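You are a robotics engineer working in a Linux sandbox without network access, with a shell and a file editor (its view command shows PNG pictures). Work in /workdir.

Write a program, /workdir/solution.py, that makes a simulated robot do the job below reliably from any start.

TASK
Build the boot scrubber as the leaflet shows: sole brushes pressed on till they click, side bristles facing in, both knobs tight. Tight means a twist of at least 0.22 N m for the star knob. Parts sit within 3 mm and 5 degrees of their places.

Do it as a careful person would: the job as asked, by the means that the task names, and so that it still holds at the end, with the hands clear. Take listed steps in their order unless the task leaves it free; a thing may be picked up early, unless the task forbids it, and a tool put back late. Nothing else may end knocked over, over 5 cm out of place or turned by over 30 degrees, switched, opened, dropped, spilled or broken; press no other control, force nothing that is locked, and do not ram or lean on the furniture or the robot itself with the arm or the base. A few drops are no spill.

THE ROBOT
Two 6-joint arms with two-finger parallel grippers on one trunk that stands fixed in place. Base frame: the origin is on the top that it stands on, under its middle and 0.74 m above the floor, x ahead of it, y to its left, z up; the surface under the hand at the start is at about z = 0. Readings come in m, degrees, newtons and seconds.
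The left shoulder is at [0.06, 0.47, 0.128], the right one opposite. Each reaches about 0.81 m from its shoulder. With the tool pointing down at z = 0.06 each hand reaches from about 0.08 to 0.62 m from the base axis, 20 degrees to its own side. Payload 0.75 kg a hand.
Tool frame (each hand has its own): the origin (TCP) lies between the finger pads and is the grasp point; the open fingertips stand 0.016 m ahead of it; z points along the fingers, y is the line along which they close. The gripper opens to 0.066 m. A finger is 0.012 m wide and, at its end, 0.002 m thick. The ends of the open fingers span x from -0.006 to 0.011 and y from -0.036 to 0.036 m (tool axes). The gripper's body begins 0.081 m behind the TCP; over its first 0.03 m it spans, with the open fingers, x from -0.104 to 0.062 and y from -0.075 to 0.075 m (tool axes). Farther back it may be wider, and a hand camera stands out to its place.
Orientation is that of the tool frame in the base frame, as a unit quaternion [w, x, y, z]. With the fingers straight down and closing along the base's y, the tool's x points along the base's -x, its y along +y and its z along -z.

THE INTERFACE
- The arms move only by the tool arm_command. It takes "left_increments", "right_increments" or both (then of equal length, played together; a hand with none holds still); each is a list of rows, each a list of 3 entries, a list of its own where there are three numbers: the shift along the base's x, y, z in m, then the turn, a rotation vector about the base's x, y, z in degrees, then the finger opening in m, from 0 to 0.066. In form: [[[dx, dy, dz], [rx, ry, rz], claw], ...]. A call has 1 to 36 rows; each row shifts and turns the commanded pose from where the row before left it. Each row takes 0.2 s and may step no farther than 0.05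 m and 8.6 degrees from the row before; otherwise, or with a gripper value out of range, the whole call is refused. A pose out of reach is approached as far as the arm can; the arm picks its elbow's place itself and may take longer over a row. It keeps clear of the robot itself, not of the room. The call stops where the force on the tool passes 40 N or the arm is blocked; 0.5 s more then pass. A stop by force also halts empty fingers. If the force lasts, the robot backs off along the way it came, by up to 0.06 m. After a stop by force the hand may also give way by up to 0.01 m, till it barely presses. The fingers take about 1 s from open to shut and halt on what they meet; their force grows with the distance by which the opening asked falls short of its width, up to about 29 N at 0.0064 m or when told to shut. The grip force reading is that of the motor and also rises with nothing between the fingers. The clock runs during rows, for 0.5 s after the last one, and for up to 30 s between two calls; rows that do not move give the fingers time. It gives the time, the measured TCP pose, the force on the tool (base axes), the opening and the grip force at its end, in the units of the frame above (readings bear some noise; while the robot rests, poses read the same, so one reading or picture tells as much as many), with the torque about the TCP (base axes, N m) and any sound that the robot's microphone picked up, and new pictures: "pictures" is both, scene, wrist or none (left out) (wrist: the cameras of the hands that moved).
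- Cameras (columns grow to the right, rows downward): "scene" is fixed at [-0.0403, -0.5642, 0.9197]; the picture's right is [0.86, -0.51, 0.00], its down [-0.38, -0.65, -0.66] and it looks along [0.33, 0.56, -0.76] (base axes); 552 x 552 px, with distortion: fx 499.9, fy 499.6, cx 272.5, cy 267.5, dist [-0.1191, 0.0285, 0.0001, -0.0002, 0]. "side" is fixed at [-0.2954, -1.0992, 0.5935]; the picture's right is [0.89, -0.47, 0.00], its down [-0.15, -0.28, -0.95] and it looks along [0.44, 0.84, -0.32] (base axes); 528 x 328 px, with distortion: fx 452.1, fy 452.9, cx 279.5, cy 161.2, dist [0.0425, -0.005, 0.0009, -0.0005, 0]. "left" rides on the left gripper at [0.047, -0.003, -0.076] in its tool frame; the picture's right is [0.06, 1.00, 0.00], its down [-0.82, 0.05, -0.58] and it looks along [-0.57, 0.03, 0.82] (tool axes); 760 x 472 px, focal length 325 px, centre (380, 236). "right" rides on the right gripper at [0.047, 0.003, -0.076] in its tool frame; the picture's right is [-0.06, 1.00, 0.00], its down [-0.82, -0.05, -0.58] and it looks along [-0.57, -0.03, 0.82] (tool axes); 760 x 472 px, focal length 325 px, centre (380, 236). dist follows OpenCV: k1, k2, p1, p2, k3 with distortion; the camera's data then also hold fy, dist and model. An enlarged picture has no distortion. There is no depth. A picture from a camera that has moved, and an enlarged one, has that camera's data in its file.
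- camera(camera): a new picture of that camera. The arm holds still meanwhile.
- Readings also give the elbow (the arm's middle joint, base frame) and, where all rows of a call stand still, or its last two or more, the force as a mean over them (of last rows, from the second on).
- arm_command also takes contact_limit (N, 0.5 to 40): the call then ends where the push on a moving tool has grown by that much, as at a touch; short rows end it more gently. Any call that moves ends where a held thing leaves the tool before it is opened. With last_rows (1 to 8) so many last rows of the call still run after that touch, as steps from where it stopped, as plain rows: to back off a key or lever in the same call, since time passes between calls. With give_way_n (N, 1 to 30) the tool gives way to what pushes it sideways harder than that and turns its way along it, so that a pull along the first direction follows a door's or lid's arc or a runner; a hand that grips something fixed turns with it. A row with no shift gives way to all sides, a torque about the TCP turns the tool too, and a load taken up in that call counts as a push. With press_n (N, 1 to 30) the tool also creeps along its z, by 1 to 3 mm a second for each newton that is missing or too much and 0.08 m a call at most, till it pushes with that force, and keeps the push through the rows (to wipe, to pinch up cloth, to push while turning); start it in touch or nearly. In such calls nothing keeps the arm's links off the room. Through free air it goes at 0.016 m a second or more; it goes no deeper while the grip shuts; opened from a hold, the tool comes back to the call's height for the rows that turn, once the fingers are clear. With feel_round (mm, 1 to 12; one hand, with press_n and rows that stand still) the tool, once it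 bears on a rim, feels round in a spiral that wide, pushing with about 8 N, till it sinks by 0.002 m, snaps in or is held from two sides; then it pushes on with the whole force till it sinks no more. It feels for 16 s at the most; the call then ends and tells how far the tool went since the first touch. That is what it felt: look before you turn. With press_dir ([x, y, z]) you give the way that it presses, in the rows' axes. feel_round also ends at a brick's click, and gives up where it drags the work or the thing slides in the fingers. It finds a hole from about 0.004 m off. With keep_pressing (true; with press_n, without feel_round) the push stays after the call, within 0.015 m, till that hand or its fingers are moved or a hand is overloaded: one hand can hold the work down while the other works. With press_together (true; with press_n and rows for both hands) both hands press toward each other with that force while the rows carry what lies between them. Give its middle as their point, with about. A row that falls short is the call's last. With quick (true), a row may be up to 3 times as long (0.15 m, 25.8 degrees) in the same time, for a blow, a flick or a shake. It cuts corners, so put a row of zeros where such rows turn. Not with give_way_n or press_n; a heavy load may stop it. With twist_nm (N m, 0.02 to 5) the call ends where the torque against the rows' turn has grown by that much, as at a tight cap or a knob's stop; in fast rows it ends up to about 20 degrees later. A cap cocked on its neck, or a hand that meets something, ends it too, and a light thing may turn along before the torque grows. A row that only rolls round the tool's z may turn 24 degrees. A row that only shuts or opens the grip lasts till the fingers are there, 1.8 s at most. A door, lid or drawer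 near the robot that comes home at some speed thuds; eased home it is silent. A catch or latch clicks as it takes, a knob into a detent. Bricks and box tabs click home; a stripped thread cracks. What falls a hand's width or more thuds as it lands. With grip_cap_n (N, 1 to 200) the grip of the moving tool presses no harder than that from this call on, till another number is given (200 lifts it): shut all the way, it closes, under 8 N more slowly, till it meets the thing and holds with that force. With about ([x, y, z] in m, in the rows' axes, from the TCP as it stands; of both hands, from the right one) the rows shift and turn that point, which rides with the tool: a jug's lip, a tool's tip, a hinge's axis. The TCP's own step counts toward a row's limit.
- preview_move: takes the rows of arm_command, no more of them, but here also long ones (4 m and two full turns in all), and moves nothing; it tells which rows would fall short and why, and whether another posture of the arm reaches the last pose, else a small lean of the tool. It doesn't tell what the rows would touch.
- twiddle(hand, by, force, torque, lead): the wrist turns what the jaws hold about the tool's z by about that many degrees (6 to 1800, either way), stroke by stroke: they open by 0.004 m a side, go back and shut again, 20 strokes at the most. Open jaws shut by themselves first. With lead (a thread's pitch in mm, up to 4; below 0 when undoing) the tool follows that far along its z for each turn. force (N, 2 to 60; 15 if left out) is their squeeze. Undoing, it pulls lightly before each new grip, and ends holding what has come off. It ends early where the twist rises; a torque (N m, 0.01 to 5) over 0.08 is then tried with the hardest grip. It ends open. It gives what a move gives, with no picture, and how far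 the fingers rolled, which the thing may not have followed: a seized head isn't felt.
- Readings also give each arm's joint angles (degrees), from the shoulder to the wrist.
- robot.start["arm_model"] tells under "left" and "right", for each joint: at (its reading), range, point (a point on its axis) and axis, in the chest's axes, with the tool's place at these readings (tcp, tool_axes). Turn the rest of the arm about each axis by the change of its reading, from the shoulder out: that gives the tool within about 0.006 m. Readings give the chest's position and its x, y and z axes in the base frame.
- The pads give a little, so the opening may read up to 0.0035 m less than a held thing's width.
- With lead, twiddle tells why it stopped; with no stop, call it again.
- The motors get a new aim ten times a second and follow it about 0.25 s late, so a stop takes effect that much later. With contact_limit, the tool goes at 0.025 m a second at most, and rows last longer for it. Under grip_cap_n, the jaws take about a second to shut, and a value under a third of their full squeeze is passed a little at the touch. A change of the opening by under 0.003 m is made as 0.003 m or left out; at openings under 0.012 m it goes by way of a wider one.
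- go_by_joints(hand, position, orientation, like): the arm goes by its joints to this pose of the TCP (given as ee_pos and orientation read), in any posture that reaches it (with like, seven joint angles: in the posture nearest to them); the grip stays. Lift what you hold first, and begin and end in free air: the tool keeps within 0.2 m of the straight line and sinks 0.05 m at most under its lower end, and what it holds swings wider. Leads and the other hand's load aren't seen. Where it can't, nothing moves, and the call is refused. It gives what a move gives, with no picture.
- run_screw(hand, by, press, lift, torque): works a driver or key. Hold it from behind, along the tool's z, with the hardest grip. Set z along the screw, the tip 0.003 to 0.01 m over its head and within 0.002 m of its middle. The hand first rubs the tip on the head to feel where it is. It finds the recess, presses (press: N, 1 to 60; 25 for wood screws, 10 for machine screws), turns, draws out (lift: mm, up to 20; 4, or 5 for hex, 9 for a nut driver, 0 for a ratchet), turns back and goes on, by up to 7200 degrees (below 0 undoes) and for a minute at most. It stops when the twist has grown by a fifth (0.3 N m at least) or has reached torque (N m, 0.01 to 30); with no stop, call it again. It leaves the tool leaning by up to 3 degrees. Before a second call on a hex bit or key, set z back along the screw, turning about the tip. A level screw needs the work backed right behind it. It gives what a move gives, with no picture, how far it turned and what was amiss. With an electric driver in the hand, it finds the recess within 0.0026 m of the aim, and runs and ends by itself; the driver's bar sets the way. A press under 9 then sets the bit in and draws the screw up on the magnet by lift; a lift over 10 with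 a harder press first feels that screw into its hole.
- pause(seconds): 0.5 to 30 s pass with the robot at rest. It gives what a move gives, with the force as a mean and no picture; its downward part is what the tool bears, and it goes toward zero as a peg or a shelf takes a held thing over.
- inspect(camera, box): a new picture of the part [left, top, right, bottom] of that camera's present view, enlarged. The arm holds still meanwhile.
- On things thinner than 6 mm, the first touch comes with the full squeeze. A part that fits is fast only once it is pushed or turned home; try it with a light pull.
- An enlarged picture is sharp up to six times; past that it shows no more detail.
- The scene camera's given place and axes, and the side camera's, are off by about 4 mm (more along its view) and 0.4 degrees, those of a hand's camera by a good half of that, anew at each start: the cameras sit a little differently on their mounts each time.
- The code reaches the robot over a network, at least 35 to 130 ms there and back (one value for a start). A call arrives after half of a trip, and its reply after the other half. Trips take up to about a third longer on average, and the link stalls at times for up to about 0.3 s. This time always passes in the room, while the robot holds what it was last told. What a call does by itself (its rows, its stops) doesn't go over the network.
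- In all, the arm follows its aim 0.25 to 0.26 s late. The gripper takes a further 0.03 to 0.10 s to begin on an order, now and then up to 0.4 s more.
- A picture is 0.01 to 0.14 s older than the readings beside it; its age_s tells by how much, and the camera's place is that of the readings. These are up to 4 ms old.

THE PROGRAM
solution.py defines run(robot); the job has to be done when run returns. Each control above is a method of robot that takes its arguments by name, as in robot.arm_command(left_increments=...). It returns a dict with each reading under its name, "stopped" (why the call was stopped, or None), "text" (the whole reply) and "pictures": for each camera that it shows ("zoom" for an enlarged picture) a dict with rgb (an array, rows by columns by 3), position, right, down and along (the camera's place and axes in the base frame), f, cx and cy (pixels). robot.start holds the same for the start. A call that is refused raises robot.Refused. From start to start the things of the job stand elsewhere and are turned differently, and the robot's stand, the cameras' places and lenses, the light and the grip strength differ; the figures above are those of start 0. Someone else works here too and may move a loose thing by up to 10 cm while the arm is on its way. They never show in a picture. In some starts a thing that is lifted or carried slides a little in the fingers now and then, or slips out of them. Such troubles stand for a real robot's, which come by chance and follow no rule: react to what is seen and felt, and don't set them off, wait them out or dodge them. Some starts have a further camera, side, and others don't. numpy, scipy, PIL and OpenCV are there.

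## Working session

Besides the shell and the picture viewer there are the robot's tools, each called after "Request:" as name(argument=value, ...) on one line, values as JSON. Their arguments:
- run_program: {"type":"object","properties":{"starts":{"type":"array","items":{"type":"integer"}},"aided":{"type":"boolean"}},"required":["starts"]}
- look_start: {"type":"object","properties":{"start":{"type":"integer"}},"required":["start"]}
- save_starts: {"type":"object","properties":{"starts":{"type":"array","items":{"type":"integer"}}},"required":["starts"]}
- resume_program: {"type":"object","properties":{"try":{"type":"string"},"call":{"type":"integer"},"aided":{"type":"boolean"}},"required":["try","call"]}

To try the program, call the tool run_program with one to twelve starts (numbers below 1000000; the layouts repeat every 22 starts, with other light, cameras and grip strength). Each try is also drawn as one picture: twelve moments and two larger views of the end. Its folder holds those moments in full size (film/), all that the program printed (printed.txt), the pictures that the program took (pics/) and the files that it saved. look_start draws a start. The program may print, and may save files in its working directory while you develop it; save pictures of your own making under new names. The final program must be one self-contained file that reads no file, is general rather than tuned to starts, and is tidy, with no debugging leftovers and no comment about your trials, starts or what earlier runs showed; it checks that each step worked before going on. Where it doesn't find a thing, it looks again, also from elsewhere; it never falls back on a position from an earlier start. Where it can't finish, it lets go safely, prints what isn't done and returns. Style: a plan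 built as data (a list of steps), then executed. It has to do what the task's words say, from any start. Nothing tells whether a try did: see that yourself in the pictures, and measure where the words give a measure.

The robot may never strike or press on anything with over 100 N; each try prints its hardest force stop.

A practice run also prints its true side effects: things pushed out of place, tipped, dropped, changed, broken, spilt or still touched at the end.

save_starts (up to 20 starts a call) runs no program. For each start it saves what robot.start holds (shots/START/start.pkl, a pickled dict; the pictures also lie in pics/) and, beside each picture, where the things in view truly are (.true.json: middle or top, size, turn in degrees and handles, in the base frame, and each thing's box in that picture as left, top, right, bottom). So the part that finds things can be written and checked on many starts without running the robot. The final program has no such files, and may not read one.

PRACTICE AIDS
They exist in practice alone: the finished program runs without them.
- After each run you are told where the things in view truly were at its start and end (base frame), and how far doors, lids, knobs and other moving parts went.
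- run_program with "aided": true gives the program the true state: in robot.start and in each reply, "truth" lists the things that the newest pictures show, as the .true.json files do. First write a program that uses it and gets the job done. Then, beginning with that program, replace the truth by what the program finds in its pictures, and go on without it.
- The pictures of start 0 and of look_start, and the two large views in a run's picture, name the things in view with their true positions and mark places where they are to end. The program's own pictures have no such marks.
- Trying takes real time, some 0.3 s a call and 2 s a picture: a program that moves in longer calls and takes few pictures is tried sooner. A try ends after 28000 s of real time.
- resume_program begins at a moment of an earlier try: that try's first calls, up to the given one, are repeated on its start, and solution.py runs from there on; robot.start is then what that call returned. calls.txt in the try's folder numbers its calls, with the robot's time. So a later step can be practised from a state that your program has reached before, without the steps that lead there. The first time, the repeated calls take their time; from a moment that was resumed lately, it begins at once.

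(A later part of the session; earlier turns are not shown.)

```bash
cd /workdir; cat src/f_bench.py
```

```text
# ---------------------------------------------------------------- what stands where

CALIBRATION_VIEWS = {
    "left": [(0, 78, 0.30), (80, 80, 0.27), (140, 82, 0.27), (-10, 50, 0.30), (-90, 75, 0.28), (-150, 80, 0.27), (-40, 85, 0.25)],
    "right": [(0, 60, 0.30), (-40, 55, 0.30), (30, 55, 0.30), (-10, 35, 0.33), (60, 60, 0.30), (10, 42, 0.28)]}
TOUR = [("left", (0.24, 0.42)), ("left", (0.48, 0.42)), ("left", (0.42, 0.10)), ("right", (0.20, -0.16)), ("right", (0.40, -0.14))]
PARKED = {"left": shift(0.32, 0.36, 0.28) @ DOWN, "right": shift(0.28, -0.50, 0.32) @ DOWN}


class Thing:
    def __init__(self, kind):
        self.kind, self.place, self.seat, self.views = kind, None, None, []

    @property
    def fitted(self):
        return self.seat is not None

    @property
    def middle(self):
        return carry(self.place, self.kind.shape.middle)


def first(options):
    return next((option for option in options if option is not None), None)


def zoom_box(picture, camera, points):
    """The part of a camera's picture that holds these points."""
    matrix = np.array([[picture["f"], 0, picture["cx"]], [0, picture["f"], picture["cy"]], [0, 0, 1]], float)
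    local = carry(inv(camera), points)
    local[:, :2] = np.clip(local[:, :2] / np.maximum(local[:, 2:], 0.01), -1.2, 1.2)
    local[:, 2] = 1
    pixels = cv2.projectPoints(local, np.zeros(3), np.zeros(3), matrix, np.array(picture.get("dist", [0] * 5), float))[0][:, 0]
    size = np.array(picture["rgb"].shape[1::-1])
    half = np.minimum(size * max(1 / 6, (np.ptp(pixels, axis=0) / size).max()), size) / 2
    middle = np.clip((pixels.min(0) + pixels.max(0)) / 2, half, size - half)
    return [int(v) for v in (*(middle - half), *(middle + half))]


def around(point, radius):
    return point + radius * np.vstack([np.eye(3), -np.eye(3)])


class Bench:
    """Keeps track of the things on the table by looking, and moves the arms clear of them."""

    def __init__(self, robot):
        self.robot = robot
        self.arms = {side: Arm(robot, side) for side in ("left", "right")}
        self.left, self.right = self.arms.values()
        self.scene = robot.start["pictures"]["scene"]
        self.scene_camera, self.scene_white = camera_pose(self.scene), table_colour(self.scene["rgb"])
        self.last_overview, self.chance = [], np.random.default_rng(0)
        self.frame, self.board, self.holder = Thing(FRAME), Thing(BOARD), Thing(HOLDER)
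        self.parts = [Thing(kind) for kind in (YELLOW_SOLE, SIDE_BRUSH, SIDE_BRUSH, BLACK_SOLE, BLACK_SOLE, KNOB, KNOB, BAR)]

    def standing(self, but=()):
        return [thing for thing in (self.frame, self.board, self.holder, *self.parts) if thing.place is not None and thing not in but]

    def shapes(self, but=()):
        return [(thing.kind.shape, thing.place) for thing in self.standing(but)]

    # ---- pictures

    def masked(self, view, margin):
        return view.without(self.left.body() + self.right.body() + ROOM[:1], margin)

    def scene_view(self, points):
        box = zoom_box(self.scene, camera_pose(self.scene), points)
        picture = self.robot.inspect(camera="scene", box=box)["pictures"]["zoom"]
        camera = self.scene_camera @ inv(camera_pose(self.scene)) @ camera_pose(picture)
        return self.masked(View(picture, camera, self.scene_white, (0.3, 0.03)), 5)

    def overview(self):
        """The work area in two halves, from the scene camera."""
        xs, (low, high) = WORK_AREA
        self.last_overview = [self.scene_view(np.array([(x, y, 0.03) for x in xs for y in ys])) for ys in ((0.15, high), (low, 0.22))]
        return self.last_overview

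    def hand_view(self, arm, points=None):
        camera = arm.tool @ arm.lens @ arm.mount
        if points is None:
            picture = self.robot.camera(camera=arm.side)["pictures"][arm.side]
        else:
            picture = self.robot.inspect(camera=arm.side, box=zoom_box(arm.optics, camera, points))["pictures"]["zoom"]
        margin = int((4 if arm.sightings else 14) * picture["f"] / arm.optics["f"])
        return self.masked(View(picture, camera, arm.white, (0.5, 0.12)), margin)

    def viewpoint(self, arm, target, azimuth, elevation, distance, spin=0):
        """Joint angles from which the hand's camera sees the target above the fingertips; None if there are none."""
        sight = (turn(Z, azimuth) @ turn(Y, elevation))[:3, 0]
        tool = turn(sight, spin) @ turn(Z, azimuth) @ turn(Y, elevation + 16 - 90) @ DOWN
        tool[:3, 3] = target - distance * sight - tool[:3, :3] @ arm.lens[:3, 3]
        return arm.reach(tool)

    def try_travel(self, arm, q):
        """Takes the open hand to a posture if it is safe there and on the way."""
        way = self.route(arm, q, WIDE) if q is not None and self.clearance(arm, q, WIDE) > 0.02 else None
        if way:
            arm.claw = WIDE
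            arm.run(way)
        return bool(way)

    def look(self, arm, target, distance, azimuths, elevation=62):
        """Views of a point from the hand's camera, as nearly in these directions as the arm can."""
        views, azimuths = [], list(azimuths)
        self.make_room(arm)
        while azimuths:
            options = [(q, azimuth, 2 * abs(aside) + 5 * abs(higher) + 1000 * farther + 40 * arm.strain(q))
                       for azimuth in azimuths for aside in (0, -25, 25, -55, 55) for higher in (0, 12, -12, 24)
                       for farther in (0, 0.06) for spin in range(0, 360, 45) if elevation + higher <= 90
                       for q in [self.viewpoint(arm, target, azimuth + aside, elevation + higher, distance + farther, spin)]
                       if q is not None]
            options.sort(key=lambda option: option[2] + np.abs(option[0] - arm.joints).max() / 2)
            reached = first(azimuth for q, azimuth, _ in options[:150] if self.try_travel(arm, q))
            if reached is None:
                break
            azimuths.remove(reached)
            views.append(self.hand_view(arm))
        return views

    def tour(self):
        views = []
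        for side, (x, y) in TOUR:
            arm, point = self.arms[side], np.array([x, y, 0.02])
            views += self.look(arm, point, 0.3, [heading(point - arm.linkage.shoulder)], 72)
        self.park(self.right)
        return views

    # ---- finding things

    def hunt(self, kind, views, area, but=(), tries=3):
        """The likeliest pose of a thing of this kind within the area, other than those known; None if there is none."""
        known = [thing for thing in self.standing(but) if thing.kind.paint == kind.paint or kind.paint == WOOD]
        fresh = [view.without([(thing.kind.shape, thing.place) for thing in known], 2) for view in views]
        step = max(kind.shape.radius / 10, 0.005)
        spots, level = grid(*area, step), kind.rests[0][0] @ pose(kind.key) @ at(z=4)
        signs = [pick(v.paints[kind.paint] * (1 - v.blind), v.project(spots + level[:3, 3]), cv2.BORDER_CONSTANT) for v in fresh]
        spots = spots[(np.max(signs, axis=0) > 0.6) & np.all([solid.gap(spots) > 0 for solid in ROOM[0][0].solids], axis=0)]
        if not len(spots):
            return None
        others, found = self.shapes(but), []
        for rest, period in kind.rests:
            poses = [turn(Z, yaw) @ at(z=4 if kind.fitting else 0) @ rest for yaw in range(0, period, 12)]
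            scores = cover(kind.shape, poses, spots, fresh, kind.halo)
            for _ in range(tries):
                k, i = np.unravel_index(scores.argmax(), scores.shape)
                if scores[k, i] <= 0:
                    break
                guess = sharpen(kind.shape, pose(spots[i]) @ poses[k], fresh, step, kind.halo)
                reaches = (25, 10, 5, 2.5) if kind is BOARD else (10, 5, 2.5, 1.2)
                fit = Fit(kind.shape, guess, views, kind.doubt(guess), others, reaches, guess @ inv(rest))
                share, seen = agreement(kind.shape, fit.place, fresh, kind.paint, others)
                hole, hole_seen = agreement(kind.shape, fit.place, fresh, HOLE, others)
                afloat = max(0, abs(carry(fit.place, kind.shape.corners)[:, 2].min() / MM - 4) - 7)
                afloat += max(0, np.degrees(np.arccos(min(1, fit.place[2, :3] @ rest[2, :3]))) - 7)
                area = cover(kind.shape, [fit.place], np.zeros((1, 3)), fresh)[0, 0] / kind.shape.radius ** 2 / max(seen, 1)
                note("  cand", kind.name, period, fit.place, fit.quality, share, seen, area, hole, hole_seen, afloat)  #D
                if fit.quality > 0.35 and share > 0.65 and seen > 0.4:
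                    merit = 2.5 * fit.quality + share + min(seen, 1) + area / 2 + (hole - 0.5) * min(hole_seen, 1) / 2 - afloat / 15
                    found.append((merit, fit.place))
                alike = np.abs((np.arange(len(poses)) - k) * 12 % period - period / 2) > period / 2 - 40
                scores[np.ix_(alike, np.linalg.norm(spots - spots[i], axis=1) < 0.04)] = 0
        return max(found, key=lambda f: f[0])[1] if found else None

    def seek(self, thing, views, area=WORK_AREA):
        """Looks for a thing in these views and notes where it is."""
        place = None
        if thing.kind is BAR and not thing.fitted:
            both = self.hunt(HELD_BAR, views, area, (thing, self.holder), 6)
            if both is not None:
                self.holder.place, place = both, both @ at(z=8)
        thing.place = self.hunt(thing.kind, views, area, (thing,)) if place is None and thing.kind is not BAR else place
        note("seek", thing.kind.name, thing.place)  #D
        return thing.place is not None

    def take_stock(self, views):
        """Forgets the loose parts that aren't where they were, and looks for all that are missing."""
        for thing in self.parts:
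            if thing.place is not None and not thing.fitted:
                shown = self.holder if thing.kind is BAR and self.holder.place is not None else thing
                share, seen = agreement(shown.kind.shape, shown.place, views, shown.kind.paint, self.shapes((thing, shown)))
                if seen > 0.3 and share < 0.6:
                    thing.place = None
        for thing in (*self.parts[:-1], self.board, self.parts[-1]):
            if thing.place is None:
                self.seek(thing, views, (WORK_AREA[0], (self.frame.place[1, 3] + 0.1, WORK_AREA[1][1])) if thing is self.board else WORK_AREA)

    def sight_frame(self, arm):
        """Takes the frame in the hand's camera as one more sighting for the calibration."""
        view, guess = self.hand_view(arm), self.frame.place
        view.slack = (0.01, 0.001)
        for step in (0.012,) if arm.sightings else (0.03, 0.012):
            guess = sharpen(FRAME.shape, guess, [view], step)
        fit = Fit(FRAME.shape, guess, [view], (20, 5), reaches=(20, 10, 5, 2.5))
        note("sight", arm.side, fit.quality, offset(fit.place, self.frame.place) * 1000)  #D
        if fit.quality > 0.5:
            weight = np.linalg.cholesky(np.linalg.inv(fit.covariance + np.diag(spread(0.4, 0.15) ** 2))).T
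            arm.sightings.append((arm.q, arm.reading @ arm.lens, inv(view.camera) @ fit.place, weight))
            self.frame.place = calibrate(list(self.arms.values()), self.frame.place)

    def get_bearings(self):
        """Finds the frame, calibrates both arms and the scene camera on it, and finds the parts."""
        if not self.seek(self.frame, self.overview()) and not self.seek(self.frame, self.tour()):
            raise Setback("the frame wasn't found")
        for arm in (self.right, self.left):
            middle = self.frame.place[:3, 3]
            for azimuth, elevation, distance in CALIBRATION_VIEWS[arm.side]:
                if self.try_travel(arm, self.viewpoint(arm, middle, heading(middle - arm.linkage.shoulder) + azimuth, elevation, distance)):
                    self.sight_frame(arm)
            if len(arm.sightings) < 3:
                raise Setback(f"the {arm.side} hand's camera didn't show the frame")
            arm.measure_play()
            self.park(arm)
        view = self.scene_view(carry(self.frame.place, FRAME.shape.corners))
        view.slack = (0.01, 0.001)
        seen = Fit(FRAME.shape, sharpen(FRAME.shape, self.frame.place, [view], 0.012), [view], (10, 0.6))
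        fit = Fit(FRAME.shape, self.frame.place, [view.seen_from(self.frame.place @ inv(seen.place) @ view.camera, (6, 0.4))],
                  (0.01, 0.001), reaches=(2.5, 1.2))
        note("scene", seen.quality, fit.quality, offset(fit.cameras[0], view.camera) * 1000)  #D
        if fit.quality > 0.4:
            self.scene_camera = fit.cameras[0] @ inv(view.camera) @ self.scene_camera
        self.take_stock(self.tour() + self.overview())

    # ---- moving about

    def clearance(self, arm, q, opening, but=(), load=None):
        """The least gap between the arm in this posture, with its load, and all else."""
        body = arm.body(q, opening)
        if load is not None:
            body.append((load[0].kind.shape, body[3][1] @ load[1]))
            but = (*but, load[0])
        links, rest = (np.vstack([carry(place, shape.probes) for shape, place in part]) for part in (body[1:3], body[3:]))
        other = self.right if arm is self.left else self.left
        points = np.vstack([links, rest])
        return min([shape.gap(place, points) for shape, place in ROOM + self.shapes(but) + other.body()] +
                   [shape.gap(place, rest) for shape, place in body[:2]])

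    def route(self, arm, q, opening):
        """A way to a posture that keeps clear of everything; None if there is none."""
        def gap(posture):
            return self.clearance(arm, posture, max(opening, arm.opening), load=arm.load)

        def above(posture, height):
            tool = arm.linkage.tool(posture)
            inward = unit((arm.linkage.shoulder - tool[:3, 3]) * (1, 1, 0))
            return first(arm.reach(pose(height * Z + back * inward) @ tool) for back in (0, 0.04, 0.08))

        start, hub = arm.joints, arm.reach(PARKED[arm.side])
        margin = min(0.015, gap(start) - MM, gap(q) - MM)
        detours = [[]] + [via for h in (0.05, 0.12) for via in ([above(start, h)], [above(q, h)], [above(start, h), above(q, h)])]
        for via in detours + [[*before, hub, *after] for before in ([], [above(start, 0.1)]) for after in ([], [above(q, 0.1)])]:
            if any(posture is None for posture in via):
                continue
            way = [posture for a, b in itertools.pairwise([start, *via, q]) for posture in arm.sweep(a, b)]
            if all(gap(posture) > margin for a, b in itertools.pairwise([start, *way]) for posture in ((a + b) / 2, b)):
                return way
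        return None

    def travel(self, arm, q, opening=None):
        opening = arm.claw if opening is None else opening
        way = None if q is None else self.route(arm, q, opening)
        if way is None:
            raise Setback("there is no clear way")
        arm.claw = opening
        arm.run(way)

    def park(self, arm):
        if apart(arm.tool, PARKED[arm.side])[0] > 0.03:
            self.travel(arm, arm.reach(PARKED[arm.side]))

    def make_room(self, arm):
        self.park(self.right if arm is self.left else self.left)
```

```bash
cd /workdir; cat src/g_work.py
```

```text
# ---------------------------------------------------------------- picking up and setting down

BACK_OFF, LIFT, CELL, STEEPEST = 0.05, 0.06, 0.005, -0.45
IN_HAND_DOUBT = (4, 0.5, 1), (0.5, 4, 0.5)


class Move:
    """An arm, a grip (the tool's pose in the thing's axes), the openings for taking and letting go, and where the thing goes."""

    def __init__(self, arm, grip_pose, width, taking, leaving, target):
        self.arm, self.grip, self.width, self.taking, self.leaving, self.target = arm, grip_pose, width, taking, leaving, target


def raised(place, height):
    return pose(height * Z) @ place


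class Handler(Bench):
    """Finds, picks up, turns and sets down the loose parts."""

    def stance(self, arm, tool, rise):
        """The cost of working at this pose of the tool, with room to back off and to rise; None if out of reach."""
        if tool[2, 2] > STEEPEST:
            return None
        postures = []
        for place in (tool, tool @ shift(z=-BACK_OFF), raised(tool, rise)):
            postures.append(arm.reach(place))
            if postures[-1] is None or np.abs(postures[-1] - postures[0]).max() > 45:
                return None
        return 2 * max(arm.strain(q) for q in postures) + abs(postures[0][3]) / 60

    def leeway(self, arm, tool, thing, openings, rise):
        """The first of these openings that is clear of all else at this pose, and a cost for a close shave; None if none is."""
        for place in (tool @ shift(z=-BACK_OFF), raised(tool, rise)):
            if self.clearance(arm, arm.reach(place), openings[-1], (thing,)) < 0.006:
                return None
        gaps = []
        for k, opening in enumerate(openings):
            gaps.append((min(0.008, self.clearance(arm, arm.reach(tool), opening, (thing,))) - k * MM, k))
            if gaps[-1][0] >= 0.004:
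                break
        gap, k = max(gaps)
        return (openings[k], (0.008 - gap) / 0.003) if gap + k * MM > 0.0015 else None

    def plan(self, thing, place, grips, targets, rise, accept=lambda target: True):
        """The cheapest move of a thing from a pose to one of the (target, cost) pairs; None if there is none."""
        options, moves = [], []
        for arm, (index, (grip_pose, width, cost)) in itertools.product(self.arms.values(), enumerate(grips)):
            at_pick = self.stance(arm, place @ grip_pose, LIFT)
            for target, extra in targets if at_pick is not None else ():
                at_target = self.stance(arm, target @ grip_pose, rise)
                if at_target is not None:
                    swing = np.abs(arm.reach(place @ grip_pose) - arm.reach(target @ grip_pose)).max()
                    options.append((cost + extra + at_pick + at_target + swing / 200, arm.side, index, target))

        @functools.cache
        def at_start(side, index):
            grip_pose, width, _ = grips[index]
            openings = [min(WIDE, width + spare) for spare in (0.022, 0.015, 0.009)]
            return self.leeway(self.arms[side], place @ grip_pose, thing, openings, LIFT)

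        for cost, side, index, target in sorted(options, key=lambda option: option[0]):
            if moves and cost + 1 > min(total for total, _ in moves):
                break
            arm, (grip_pose, width, _) = self.arms[side], grips[index]
            taking = at_start(side, index)
            leaving = taking and self.leeway(arm, target @ grip_pose, thing, [width + 0.011, width + 0.007], rise)
            if leaving and accept(target):
                moves.append((cost + taking[1] + leaving[1], Move(arm, grip_pose, width, taking[0], leaving[0], target)))
        if rise == 0.04 or sys._getframe(1).f_code.co_name != "leads_on": note("plan", thing.kind.name, len(options), len(moves), *[(round(c, 1), m.arm.side, fmt(m.grip), fmt(m.target), m.taking, m.leaving) for c, m in sorted(moves, key=lambda m: m[0])[:1]])  #D
        return min(moves, key=lambda move: move[0])[1] if moves else None

    def levels(self):
        """The flat tops that things can stand on: the pose of each, its half sizes and its paint."""
        levels = [(np.eye(4), (1, 1), STEEL), (self.frame.place @ at(z=PLATE_TOP), (0.127, 0.102), GREEN)]
        if self.board.place is not None:
            levels.append((self.board.place @ at(z=BOARD_TOP), (0.082, 0.117), WOOD))
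        if sum(part.fitted for part in self.parts if part.kind in (YELLOW_SOLE, BLACK_SOLE)) == 3:
            levels.append((self.frame.place @ at(0, ROW_Y, PLATE_TOP + SOLE_TOP), (0.064, 0.072), None))
        return levels

    def ground(self, thing):
        """Measures a thing anew as standing on the level under it, if it was seen within a few mm of that or below."""
        kind = thing.kind
        heights = np.sort(carry(thing.place, kind.shape.corners)[:, 2])
        level = max(place[2, 3] for place, half, _ in self.levels() if (np.abs(carry(inv(place), thing.middle)[:2]) < half).all())
        flat = heights[3] - heights[0] < 0.003
        if heights[0] < (level + 0.0045 if flat else 0):
            guess = raised(thing.place, level - heights[:4].mean() if flat else -heights[0])
            thing.place = Fit(kind.shape, guess, thing.views, kind.doubt(guess, 0.2), self.shapes((thing,)), (5, 2.5, 1.2)).place
        note("ground", level, heights[:4] * 1000, thing.place)  #D

    def level_places(self, thing, views):
        """For each level that things can be set on: its height, and maps of where it is and of the room above it."""
        cells = grid(*WORK_AREA, CELL)
        size = len(np.unique(cells[:, 1])), len(np.unique(cells[:, 0]))
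        shapes = self.shapes((thing,)) + ROOM[:2] + [arm.body()[0] for arm in self.arms.values()]
        for place, half, paint in self.levels():
            height = place[2, 3]
            points = cells + height * Z
            ground, right, seen = (np.abs(carry(inv(place), points)[:, :2]) < half).all(1), 0, 0
            for view in views if paint is not None else ():
                eye, pixels = view.camera[:3, 3], view.project(points)
                shown = view.shows(pixels) & (cast(self.shapes(), eye, points + 0.003 * Z - eye)[0] > 1)
                right, seen = right + shown * pick(view.paints[paint], pixels), seen + shown
            free = np.pad(np.ones(np.subtract(size, 2), np.uint8), 1)
            for corners in (carry(where, solid.corners) for shape, where in shapes for solid in shape.solids):
                if corners[:, 2].max() > height + 0.004 and corners[:, 2].min() < height + 0.07:
                    cv2.fillConvexPoly(free, cv2.convexHull(np.int32(((corners - cells[0])[:, :2] / CELL).round())), 0)
            ground = cv2.medianBlur(np.float32(ground & (right >= 0.5 * seen)).reshape(size), 3)
            yield height, ground, cv2.distanceTransform(free, cv2.DIST_L2, 5) * CELL

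    def free_places(self, thing, rests, levels):
        """Poses in which a thing could be set down, each with a cost, the cheapest first."""
        spots, found = grid(*WORK_AREA, 3 * CELL), []
        for (height, ground, room), yaw in itertools.product(levels, range(0, 360, 15)):
            for rest in rests:
                place = turn(Z, yaw) @ rest
                low, high = (extreme(carry(rest, thing.kind.shape.corners), axis=0) for extreme in (np.min, np.max))
                outline = np.array([(x, y, 0) for x in np.linspace(low[0], high[0], 5) for y in np.linspace(low[1], high[1], 9)])
                middle = outline.mean(0)
                whole, core = (((spots - spots[0])[:, None] + carry(turn(Z, yaw), middle + (outline - middle) * scale))[..., :2] / CELL
                               for scale in (1, 0.8))
                gaps = pick(room, whole, cv2.BORDER_CONSTANT).min(1)
                good = np.flatnonzero((pick(ground, core, cv2.BORDER_CONSTANT).min(1) > 0.5) & (gaps > 0.009))
                costs = 0.03 / gaps[good] + np.linalg.norm(spots[good] - thing.middle, axis=1) + self.chance.random(len(good))
                found += [(pose(spots[i] + height * Z) @ place, cost) for i, cost in zip(good, costs)]
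        return sorted(found, key=lambda option: option[1])

    def plan_stage(self, thing, goals, rise):
        """A move that sets a thing down where, and in a way that, it is nearer to being fitted; None if there is none."""
        kind, levels = thing.kind, list(self.level_places(thing, thing.views + self.last_overview))

        def leads_on(target):
            place = kind.settled(target)
            return abs(place[2, 2]) < 0.9 or self.plan(thing, place, kind.fitting, goals, rise) is not None

        for stage in kind.stages:
            rests = [rest for rest in stage if any(max((rest @ g)[2, 2], (thing.place @ g)[2, 2]) < STEEPEST for g, _, _ in kind.grips)]
            places = self.free_places(thing, rests[:4], levels) if rests else []
            note("stage", len(rests), len(places))  #D
            for count in (150, 400, 900):
                batch = places[:count // 3] + places[count // 3::len(places) // count + 1]
                move = batch and self.plan(thing, thing.place, kind.grips, batch, 0.04, leads_on)
                if move:
                    return move
        return None

    def set_down(self, move):
        arm, (thing, hold) = move.arm, move.arm.load
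        tool = move.target @ inv(hold)
        self.travel(arm, arm.reach(raised(tool, 0.04)))
        self.check_grip(move)
        arm.close_in(tool, -Z, (20, 9))
        for height in (2, -2, -5):
            arm.close_in(tool, -Z, (height,), free=False)
            note("set", height, e6(arm.tool, tool), arm.force)  #D
            if offset(arm.tool, tool)[2] > (height + 2.5) * MM:
                break
        arm.relax()
        self.let_go(move)
        thing.place = thing.kind.settled(thing.place)

    def nearest_arm(self, thing):
        return min(self.arms.values(), key=lambda arm: np.linalg.norm(thing.middle - arm.linkage.shoulder) - 0.05 * (arm is self.left))

    def examine(self, thing):
        """Looks closely at a thing, and all round if it isn't where it was."""
        for attempt in range(3):
            if thing.place is None:
                self.take_stock(self.overview() + (self.tour() if attempt else []))
            if thing.place is not None:
                arm, middle = self.nearest_arm(thing), thing.middle
                if thing.kind is KNOB:
                    distance, across = 0.2, heading(middle - arm.linkage.shoulder) + 90
                else:
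                    distance, across = 0.27, heading(thing.place[:3, 0 if thing.kind is BAR else 1]) + 90
                thing.views = self.look(arm, middle, distance, (across, across + 180))
                found = thing.views and self.seek(thing, thing.views, [(v - 0.05, v + 0.05) for v in middle[:2]])
                snap(thing.kind.name[:5], thing.views, [(thing.kind.shape, thing.place)] if found else [], middle)  #D
                if found:
                    return self.ground(thing)
                thing.place = None
        raise Setback(f"the {thing.kind.name} wasn't found")

    def take(self, thing, move):
        """Checks from just above that the thing is still there, grips it and lifts it."""
        arm, kind = move.arm, thing.kind
        self.make_room(arm)
        self.travel(arm, arm.reach(thing.place @ move.grip @ shift(z=-BACK_OFF)), WIDE)
        views = [self.hand_view(arm)] + [view.seen_from(view.camera, (1.5, 0.3)) for view in thing.views]
        fit = Fit(kind.shape, thing.place, views, kind.doubt(thing.place, 0.3), self.shapes((thing,)), (6, 3, 1.5))
        note("pre", fit.place, fit.qualities, e6(fit.place, thing.place))  #D
        snap("pre", views[:1], [(kind.shape, fit.place)])  #D
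        if fit.qualities[0] < 0.3:
            thing.place = None
            raise Setback(f"the {kind.name} has moved")
        thing.place, tool = fit.place, fit.place @ move.grip
        arm.claw = move.taking
        arm.close_in(tool, tool[:3, 2], (36, 26))
        arm.close_in(tool, tool[:3, 2], (0,), free=False, contact_limit=20)
        miss = offset(inv(tool) @ arm.tool, np.eye(4))
        note("at grip", miss * 1000, arm.force)  #D
        if np.linalg.norm(miss[:3]) > 0.006:
            raise Setback(f"the fingers didn't get round the {kind.name}")
        arm.fingers(0)
        note("shut", arm.opening, move.width, arm.force, e6(arm.tool, tool))  #D
        arm.load, move.source = (thing, inv(move.grip @ shift(miss[0], 0, miss[2]))), thing.place
        self.last_move = move
        self.check_grip(move)
        arm.go(raised(arm.tool, LIFT), 0.012)
        thing.place = None
        note("lifted", arm.opening, arm.force)  #D
        self.check_grip(move)

    def check_grip(self, move):
        arm = move.arm
        if not max(0.0008, move.width - 0.009) < arm.opening < move.width + 0.005:
            raise Setback(f"the {arm.load[0].kind.name} isn't held as it should be")

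    def let_go(self, move, place=None):
        arm, (thing, hold) = move.arm, move.arm.load
        thing.place, arm.load = arm.tool @ hold if place is None else place, None
        arm.fingers(move.leaving)
        note("let go", e6(arm.tool @ hold, thing.place), arm.force, arm.sounds)  #D
        arm.go(arm.tool @ shift(z=-BACK_OFF), 0.01)

    def check_frame(self):
        """Makes sure by the scene camera where the frame is, and with it what is fitted to it."""
        view = self.scene_view(carry(self.frame.place, FRAME.shape.corners))
        fit = Fit(FRAME.shape, self.frame.place, [view], ((5, 5, 0.1), (0.05, 0.05, 2)), self.shapes((self.frame,)))
        note("frame", fit.quality, e6(fit.place, self.frame.place))  #D
        if fit.quality > 0.4:
            self.frame.place = fit.place
        else:
            was = self.frame.place
            if not self.seek(self.frame, self.overview()):
                self.frame.place = was
                raise Setback("the frame wasn't found")
        for thing in self.parts:
            if thing.fitted:
                thing.place = self.frame.place @ thing.seat
        return view

    def line_up(self, move, seat, rise):
        """Holds the part over its seat, measures it and the frame there, and gives the tool's pose that seats it."""
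        arm, (thing, hold) = move.arm, move.arm.load
        shape = thing.kind.shape
        self.travel(arm, arm.reach(raised(self.frame.place @ seat, rise) @ inv(hold)))
        self.check_grip(move)
        held, others = (shape, arm.tool @ hold), self.shapes((self.frame,))
        views = [self.hand_view(arm), self.scene_view(np.vstack([carry(self.frame.place, FRAME.shape.corners), carry(held[1], shape.corners)]))]
        frame = Fit(FRAME.shape, self.frame.place, [view.without([held], 8).seen_from(view.camera, slack)
                                                    for view, slack in zip(views, ((0.01, 0.001), (2, 0.2)))],
                    ((3, 3, 1), (0.3, 0.3, 1)), others, (6, 3, 1.5))
        views = [view.seen_from(camera, slack) for view, camera, slack in zip(views, frame.cameras, ((0.5, 0.05), (0.3, 0.01)))]
        part = Fit(shape, held[1], views, IN_HAND_DOUBT, others + [(FRAME.shape, frame.place)], axes=arm.tool)
        note("line_up", frame.qualities, e6(frame.place, self.frame.place), part.qualities, e6(inv(arm.tool) @ part.place, hold))  #D
        snap("hover", [v.seen_from(c) for v, c in zip(views, part.cameras)], [(shape, part.place), (FRAME.shape, frame.place)])  #D
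        arm.load = thing, inv(arm.tool) @ part.place
        return frame.place @ seat @ inv(arm.load[1])
```

```bash
cd /workdir; cat src/h_job.py; cat tmp/dev.py; cat solution.py
```

```text
# ---------------------------------------------------------------- fitting the parts

class Fitter(Handler):
    """Brings each part to its seat on the frame and makes it fast."""

    def fetch(self, thing, seat, step):
        """Picks a part up in a grip that suits its seat, setting it down on the way as often as that takes."""
        for _ in range(5):
            self.examine(thing)
            goals = [(self.frame.place @ seat @ twin, 0) for twin in thing.kind.twins]
            move = self.plan(thing, thing.place, thing.kind.fitting, goals, step.rise * MM)
            if move:
                self.take(thing, move)
                return move
            move = self.plan_stage(thing, goals, step.rise * MM)
            if not move:
                break
            self.take(thing, move)
            self.set_down(move)
        raise Setback(f"there is no way to get hold of the {thing.kind.name}")

    def lower(self, arm, tool, height):
        """Asks for so many mm above the seat, whatever is in the way, and gives the height that was reached."""
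        arm.close_in(tool, -Z, (height,), free=False)
        note("lower", height, e6(arm.tool, tool), arm.force, arm.opening)  #D
        return offset(arm.tool, tool)[2] / MM

    def feel(self, arm, tool):
        arm.press(7, 3, feel_round=4)
        note("felt", e6(arm.tool, tool), arm.force, arm.opening)  #D
        return offset(arm.tool, tool)[2] / MM

    def engage(self, move, seat, step):
        """Gets the held part started on its pins, stud or slots; gives the tool's pose that seats it."""
        arm = move.arm
        for _ in range(4):
            tool = self.line_up(move, seat, step.rise * MM)
            arm.close_in(tool, -Z, step.meet + np.array([20, 11, 4]))
            note("over", e6(arm.tool, tool))  #D
            arm.sounds.clear()
            height = self.lower(arm, tool, step.meet - 7)
            if height > step.meet - 3.5:
                height = self.feel(arm, tool)
            if height < step.meet - 3.5 and np.linalg.norm(offset(arm.tool, tool)[:2]) < 0.005:
                return tool
            arm.go(raised(arm.tool, 0.025), 0.008)
        raise Setback(f"the {arm.load[0].kind.name} wouldn't go on")

    def press_on(self, move, seat, step):
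        arm = move.arm
        tool = self.engage(move, seat, step)
        self.lower(arm, tool, 0)
        for force in (16, 30, 30, 30):
            if "snap" not in arm.sounds:
                arm.press(force, give_way_n=2)
                note("press", force, e6(arm.tool, tool), arm.force, arm.sounds)  #D
        arm.press(1, give_way_n=1)
        note("eased", e6(arm.tool, tool), arm.force, arm.sounds)  #D
        if "snap" not in arm.sounds:
            raise Setback(f"the {arm.load[0].kind.name} didn't click")

    def slide_down(self, move, seat, step):
        arm = move.arm
        tool = self.engage(move, seat, step)
        for height in (*range(int(step.meet) - 18, 0, -10), -4):
            self.lower(arm, tool, height)
        arm.relax()

    def screw_on(self, move, seat, step):
        arm = move.arm
        tool = self.line_up(move, seat, step.rise * MM)
        arm.close_in(tool, -Z, step.meet + np.array([20, 11, 4]))
        keep(self, tool=tool)  #D
        self.lower(arm, tool, step.meet - 7)
        self.feel(arm, tool)
        for _ in range(3):
            arm.call(self.robot.twiddle, hand=arm.side, by=1800, lead=1.25, torque=0.3)
            note("twiddled", e6(arm.tool, tool), arm.force, arm.opening)  #D

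    def carry_out(self, step):
        self.check_frame()
        self.take_stock(self.overview())
        taken = [part.seat[:3, 3] for part in self.parts if part.fitted]
        seats = [seat for seat in step.seats if not any(np.allclose(seat[:3, 3], other) for other in taken)]
        seat = max(seats, key=lambda seat: np.linalg.norm((self.frame.place @ seat)[:3, 3] - self.right.linkage.shoulder))
        thing = min((part for part in self.parts if part.kind is step.kind and not part.fitted),
                    key=lambda part: 2 if part.place is None else -part.place[2, 2])
        move = self.fetch(thing, seat, step)
        keep(self, seat=seat, step=PLAN.index(step))  #D
        seat = min((seat @ twin for twin in thing.kind.twins), key=lambda seat: apart(self.frame.place @ seat, move.target)[1])
        step.fit(self, move, seat, step)
        self.let_go(move, self.frame.place @ seat)
        thing.seat = seat
        self.park(move.arm)

    def recover(self):
        """Puts back what is still held, and gets the hands clear."""
        for arm in self.arms.values():
            if arm.load:
                move = self.last_move
                try:
                    self.check_grip(move)
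                    arm.go(raised(arm.tool, LIFT), 0.01)
                    move.target, move.leaving = move.source, move.taking
                    self.set_down(move)
                except Setback:
                    arm.load[0].place, arm.load = None, None
            if apart(arm.tool, PARKED[arm.side])[0] > 0.03:
                arm.fingers(max(arm.claw, arm.opening + 0.012))
                arm.follow(first(arm.sweep(arm.joints, q) for h in (0.06, 0.03, 0) for q in [arm.linkage.joints(arm.tool @ shift(z=-h), arm.joints)] if q is not None))
                self.park(arm)


class Step:
    """One part to fit. meet: its height over its seat, in mm, where it first touches; rise: where it is lined up."""

    def __init__(self, what, kind, seats, fit, meet, rise):
        self.what, self.kind, self.seats, self.fit, self.meet, self.rise = what, kind, seats, fit, meet, rise


OUTER_PINS = [at(s * PIN_GAP, ROW_Y, PLATE_TOP) for s in (-1, 1)]
FACING_IN = [at(s * STUD_X, ROW_Y, PEDESTAL_TOP + SIDE_HALF) @ turn(Z, 90 + 90 * s) for s in (-1, 1)]
STUD_ENDS = [at(s * STUD_X, ROW_Y, PEDESTAL_TOP + 2 * SIDE_HALF) for s in (-1, 1)]
PLAN = [
    Step("yellow sole brush on the middle pins", YELLOW_SOLE, [at(0, ROW_Y, PLATE_TOP)], Fitter.press_on, 12, 63),
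    Step("first black sole brush on outer pins", BLACK_SOLE, OUTER_PINS, Fitter.press_on, 12, 63),
    Step("second black sole brush on outer pins", BLACK_SOLE, OUTER_PINS, Fitter.press_on, 12, 63),
    Step("mud bar in its slots", BAR, [at(0, SLOT_Y, PLATE_TOP)], Fitter.slide_down, 34.5, 60),
    Step("first side brush on its stud", SIDE_BRUSH, FACING_IN, Fitter.slide_down, 64, 88),
    Step("second side brush on its stud", SIDE_BRUSH, FACING_IN, Fitter.slide_down, 64, 88),
    Step("first star knob tight", KNOB, STUD_ENDS, Fitter.screw_on, 14, 40),
    Step("second star knob tight", KNOB, STUD_ENDS, Fitter.screw_on, 14, 40),
]
"""dev harness: runs src/* with notes to dbg.txt, records calls"""
import sys,os,time,pickle,traceback; sys.path.insert(0,'/workdir/tmp')
import lib
from lib import *
LOG=open('dbg.txt','w') if '/runs/' in os.getcwd() else sys.stdout
STATE=dict(n=0,t=0,truth={},pics=0)
def fmt(a):
    if isinstance(a,(list,tuple)): return '('+' '.join(map(fmt,a))+')'
    if isinstance(a,np.ndarray) and a.shape==(4,4):
        return '<%.1f %.1f %.1f|y%.1f t%.1f>'%(*(a[:3,3]*1e3),heading(a[:3,1]),np.degrees(np.arccos(np.clip(a[2,2],-1,1))))
    if isinstance(a,np.ndarray): return '['+' '.join('%.2f'%v if abs(v)<10 else '%.1f'%v for v in a.ravel())+']'
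    if isinstance(a,(float,np.floating)): return '%.3g'%a
    return str(a)
def note(*a): print('%d:%.0f'%(STATE['n'],STATE['t']),*map(fmt,a),file=LOG,flush=True)
lib.note=note
def e6(a,b): return offset(a,b)*np.r_[[1e3]*3,[57.3]*3]
lib.e6=e6
def snap(name,views,things,at=None,rad=.1):
    if views and ('/runs/' in os.getcwd() or STATE.get('snap')):
        ims=[draw(v,things) if at is None else crop(v,at,rad if not name.startswith('star') else .04,things,420) for v in views]
        save(('' if '/runs/' in os.getcwd() else '/workdir/tmp/')+'s%03d_%s.jpg'%(STATE['n'],name.replace(' ','')),tile(ims,min(len(views),3)))
lib.snap=snap; lib.fmt=fmt
KINDS={k.name:k for k in vars(lib).values() if isinstance(k,Kind)}
def keep(b,**more):
    """save the bench's knowledge at this call"""
    things=[b.frame,b.board,b.holder,*b.parts]
    d=dict(things=[{k:v for k,v in vars(t).items() if k not in('kind','views')} for t in things],more=more,
           arms=[{**{k:v for k,v in vars(a).items() if k not in('robot','linkage','load','reply')},'load':a.load and (things.index(a.load[0]),a.load[1])} for a in b.arms.values()],
           own={k:v for k,v in vars(b).items() if k not in('robot','arms','left','right','frame','board','holder','parts','last_move')})
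    m=getattr(b,'last_move',None); d['move']=m and {**vars(m),'arm':m.arm.side}
    if '/runs/' in os.getcwd(): pickle.dump(d,open('k%03d.pkl'%STATE['n'],'wb'))
    note('KEPT',*[v for v in more.values() if isinstance(v,int)],*more)
lib.keep=keep
def restore(cls,robot,d,n):
    S=pickle.load(open(f'/workdir/runs/{d}/k{n:03d}.pkl','rb'))
    now=robot.start; robot.start=pickle.load(open('/workdir/shots/0/start.pkl','rb')); b=cls(robot); robot.start=now
    things=[b.frame,b.board,b.holder,*b.parts]; STATE['n']=n
    for t,v in zip(things,S['things']): vars(t).update(v)
    for a,v in zip(b.arms.values(),S['arms']):
        vars(a).update(v); a.load=v['load'] and (things[v['load'][0]],v['load'][1])
    vars(b).update(S['own'])
    if S.get('move'):
        b.last_move=m=Move(*[None]*6); vars(m).update(S['move']); m.arm=b.arms[m.arm]
    for a in b.arms.values(): a.absorb(robot.start) if a.side+'_ee_pos' in robot.start else 0
    return b,S['more']
class Rec:
    def __init__(s,robot): s.r=robot; s.start=robot.start; s.Refused=robot.Refused; s.f=open('log.pkl','wb'); s.put(robot.start)
    def put(s,x):
        r=x[2] if isinstance(x,tuple) else x
        pics={k:{**p,'rgb':cv2.imencode('.png',p['rgb'],[16,1])[1]} for k,p in (r.get('pictures') or {}).items()}
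        r={**r,'pictures':pics}; pickle.dump((*x[:2],r) if isinstance(x,tuple) else r,s.f); s.f.flush()
    def __getattr__(s,n):
        f=getattr(s.r,n)
        def g(**kw):
            r=f(**kw); s.put((n,kw,r)); STATE['n']+=1; STATE['t']=r.get('time',STATE['t']); seen(n,kw,r); return r
        return g
def seen(n,kw,r):
    extra=[l for l in r.get('text','').split('\n') if l and not l.startswith(('left','right','chest','time','truth','picture','stops so far'))] if n not in('inspect','camera') else []
    if extra or r.get('stopped'): note('   !',n,r.get('stopped'),' | '.join(extra)[:500],[k for k in r if not k.startswith(('left','right','chest')) and k not in('time','text','stopped','pictures')])
def read_log(d):
    out=[]
    with open(d+'/log.pkl','rb') as f:
        while True:
            try: x=pickle.load(f)
            except EOFError: break
            out.append(x)
    return out
def unpack(r): return {**r,'pictures':{k:{**p,'rgb':cv2.imdecode(p['rgb'],1)} for k,p in r['pictures'].items()}}
class End(BaseException): pass
class Replay:
    class Refused(Exception): pass
    def __init__(s,d,stop=10**9,strict=True): s.log=read_log(d); s.start=unpack(s.log[0]); s.stop=stop; STATE['n']=0
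    def __getattr__(s,n):
        def g(**kw):
            STATE['n']+=1
            if STATE['n']>=min(len(s.log),s.stop+1): raise End('end of log')
            m,k,r=s.log[STATE['n']]
            if m!=n: raise End('diverged at %d: %s vs %s'%(STATE['n'],n,m))
            STATE['t']=r.get('time',STATE['t']); seen(n,kw,r); return unpack(r)
        return g
def guarded(f,robot):
    t0=time.time()
    try: f(Rec(robot))
    except Exception: note(traceback.format_exc()[-700:]); print("CRASH",traceback.format_exc()[-90:])
    note('real',time.time()-t0,'cpu',time.process_time())
# ---- record views and searches for offline regression
REC=dict(f=open('seeks.pkl','wb') if '/runs/' in os.getcwd() else None)
def put(x):
    if REC['f']: pickle.dump(x,REC['f']); REC['f'].flush()
_init=View.__init__
def _vinit(self,picture,camera,white,slack): _init(self,picture,camera,white,slack); self.white=white; self.n=STATE['n']
View.__init__=_vinit
_masked=Bench.masked
def _m(self,view,margin):
    v=_masked(self,view,margin); put(('view',v.n,dict(png=cv2.imencode('.png',v.rgb,[16,1])[1],f=v.f,cx=v.centre[0]+.5,cy=v.centre[1]+.5,camera=v.camera,blind=np.packbits(v.blind>.5),slack=v.slack,white=v.white))); return v
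Bench.masked=_m
def allthings(b): return [b.frame,b.board,b.holder,*b.parts]
_seek=Bench.seek
def _s(self,thing,views,*a):
    before=[(t.place,t.seat) for t in allthings(self)]; r=_seek(self,thing,views,*a)
    put(('seek',STATE['n'],dict(thing=allthings(self).index(thing),views=[v.n for v in views],args=a,before=before,after=thing.place))); return r
Bench.seek=_s
class Seeks:
    def __init__(s,d):
        s.raw={}; s.seeks=[]; s.cache={}
        with open(f'/workdir/runs/{d}/seeks.pkl','rb') as f:
            while True:
                try: k,n,x=pickle.load(f)
                except EOFError: break
                if k=='view': s.raw[n]=x
                else: s.seeks.append({**x,'n':n})
    def view(s,n):
        if n not in s.cache:
            d=s.raw[n]; rgb=cv2.imdecode(d['png'],1); v=View({**d,'rgb':rgb},d['camera'],d['white'],d['slack']); v.n=n
            v.blind=np.unpackbits(d['blind'])[:rgb.size//3].reshape(rgb.shape[:2]).astype(np.float32); s.cache[n]=v
        return s.cache[n]
    def bench(s,k):
        class R: start=pickle.load(open('/workdir/shots/0/start.pkl','rb'))
        b=Fitter(R)
        for t,(p,seat) in zip(allthings(b),k['before']): t.place,t.seat=p,seat
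        return b,allthings(b)[k['thing']],[s.view(n) for n in k['views']]
import sys; sys.path.insert(0,'/workdir/tmp')
from dev import *
def roll(arm,deg,pace,**o):
    n=int(np.ceil(abs(deg)/pace)); d=np.zeros(6); d[5]=deg
    axis=arm.linkage.tool(arm.aim)[:3,2]*arm.linkage.mirror
    arm.aim=arm.aim+d
    return arm.command([np.r_[0,0,0,axis*np.radians(deg/n)]]*n+[STILL]*2,**o)
def job(robot):
    b,m=restore(Fitter,robot,'020_start0',290)
    arm=b.left; tool=raised(m['tool'],.0012); cw=arm.linkage.mirror
    def rep(w): note(w,'%.1f %.1f'%(arm.q[5],arm.aim[5]),e6(arm.tool,tool)[:5],arm.force,'M',np.array(arm.reply['left_moment']),arm.opening,arm.sounds,(arm.reply['stopped'] or '')[:80])
    b.lower(arm,tool,3); rep('low')
    for k in range(12):
        room=165-cw*arm.q[5]
        r=roll(arm,cw*min(room,270),8,twist_nm=.1); rep('stroke')
        if r['stopped']: break
        arm.fingers(.052)
        back=min(240,(165+cw*arm.q[5])//60*60)
        roll(arm,-cw*back,24)
        if k in(1,3):
            t=arm.tool; t[:3,3]=tool[:3,3]+(.002 if k==1 else 0)*Z; arm.go(t,.005)
        arm.fingers(0)
    for k in range(14):
        roll(arm,cw*2,2); rep('step')
        if abs(arm.reply['left_moment'][2])>.9 or arm.sounds: break
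    arm.fingers(.052); arm.go(raised(arm.tool,.05))
def run(robot): guarded(job,robot)
```

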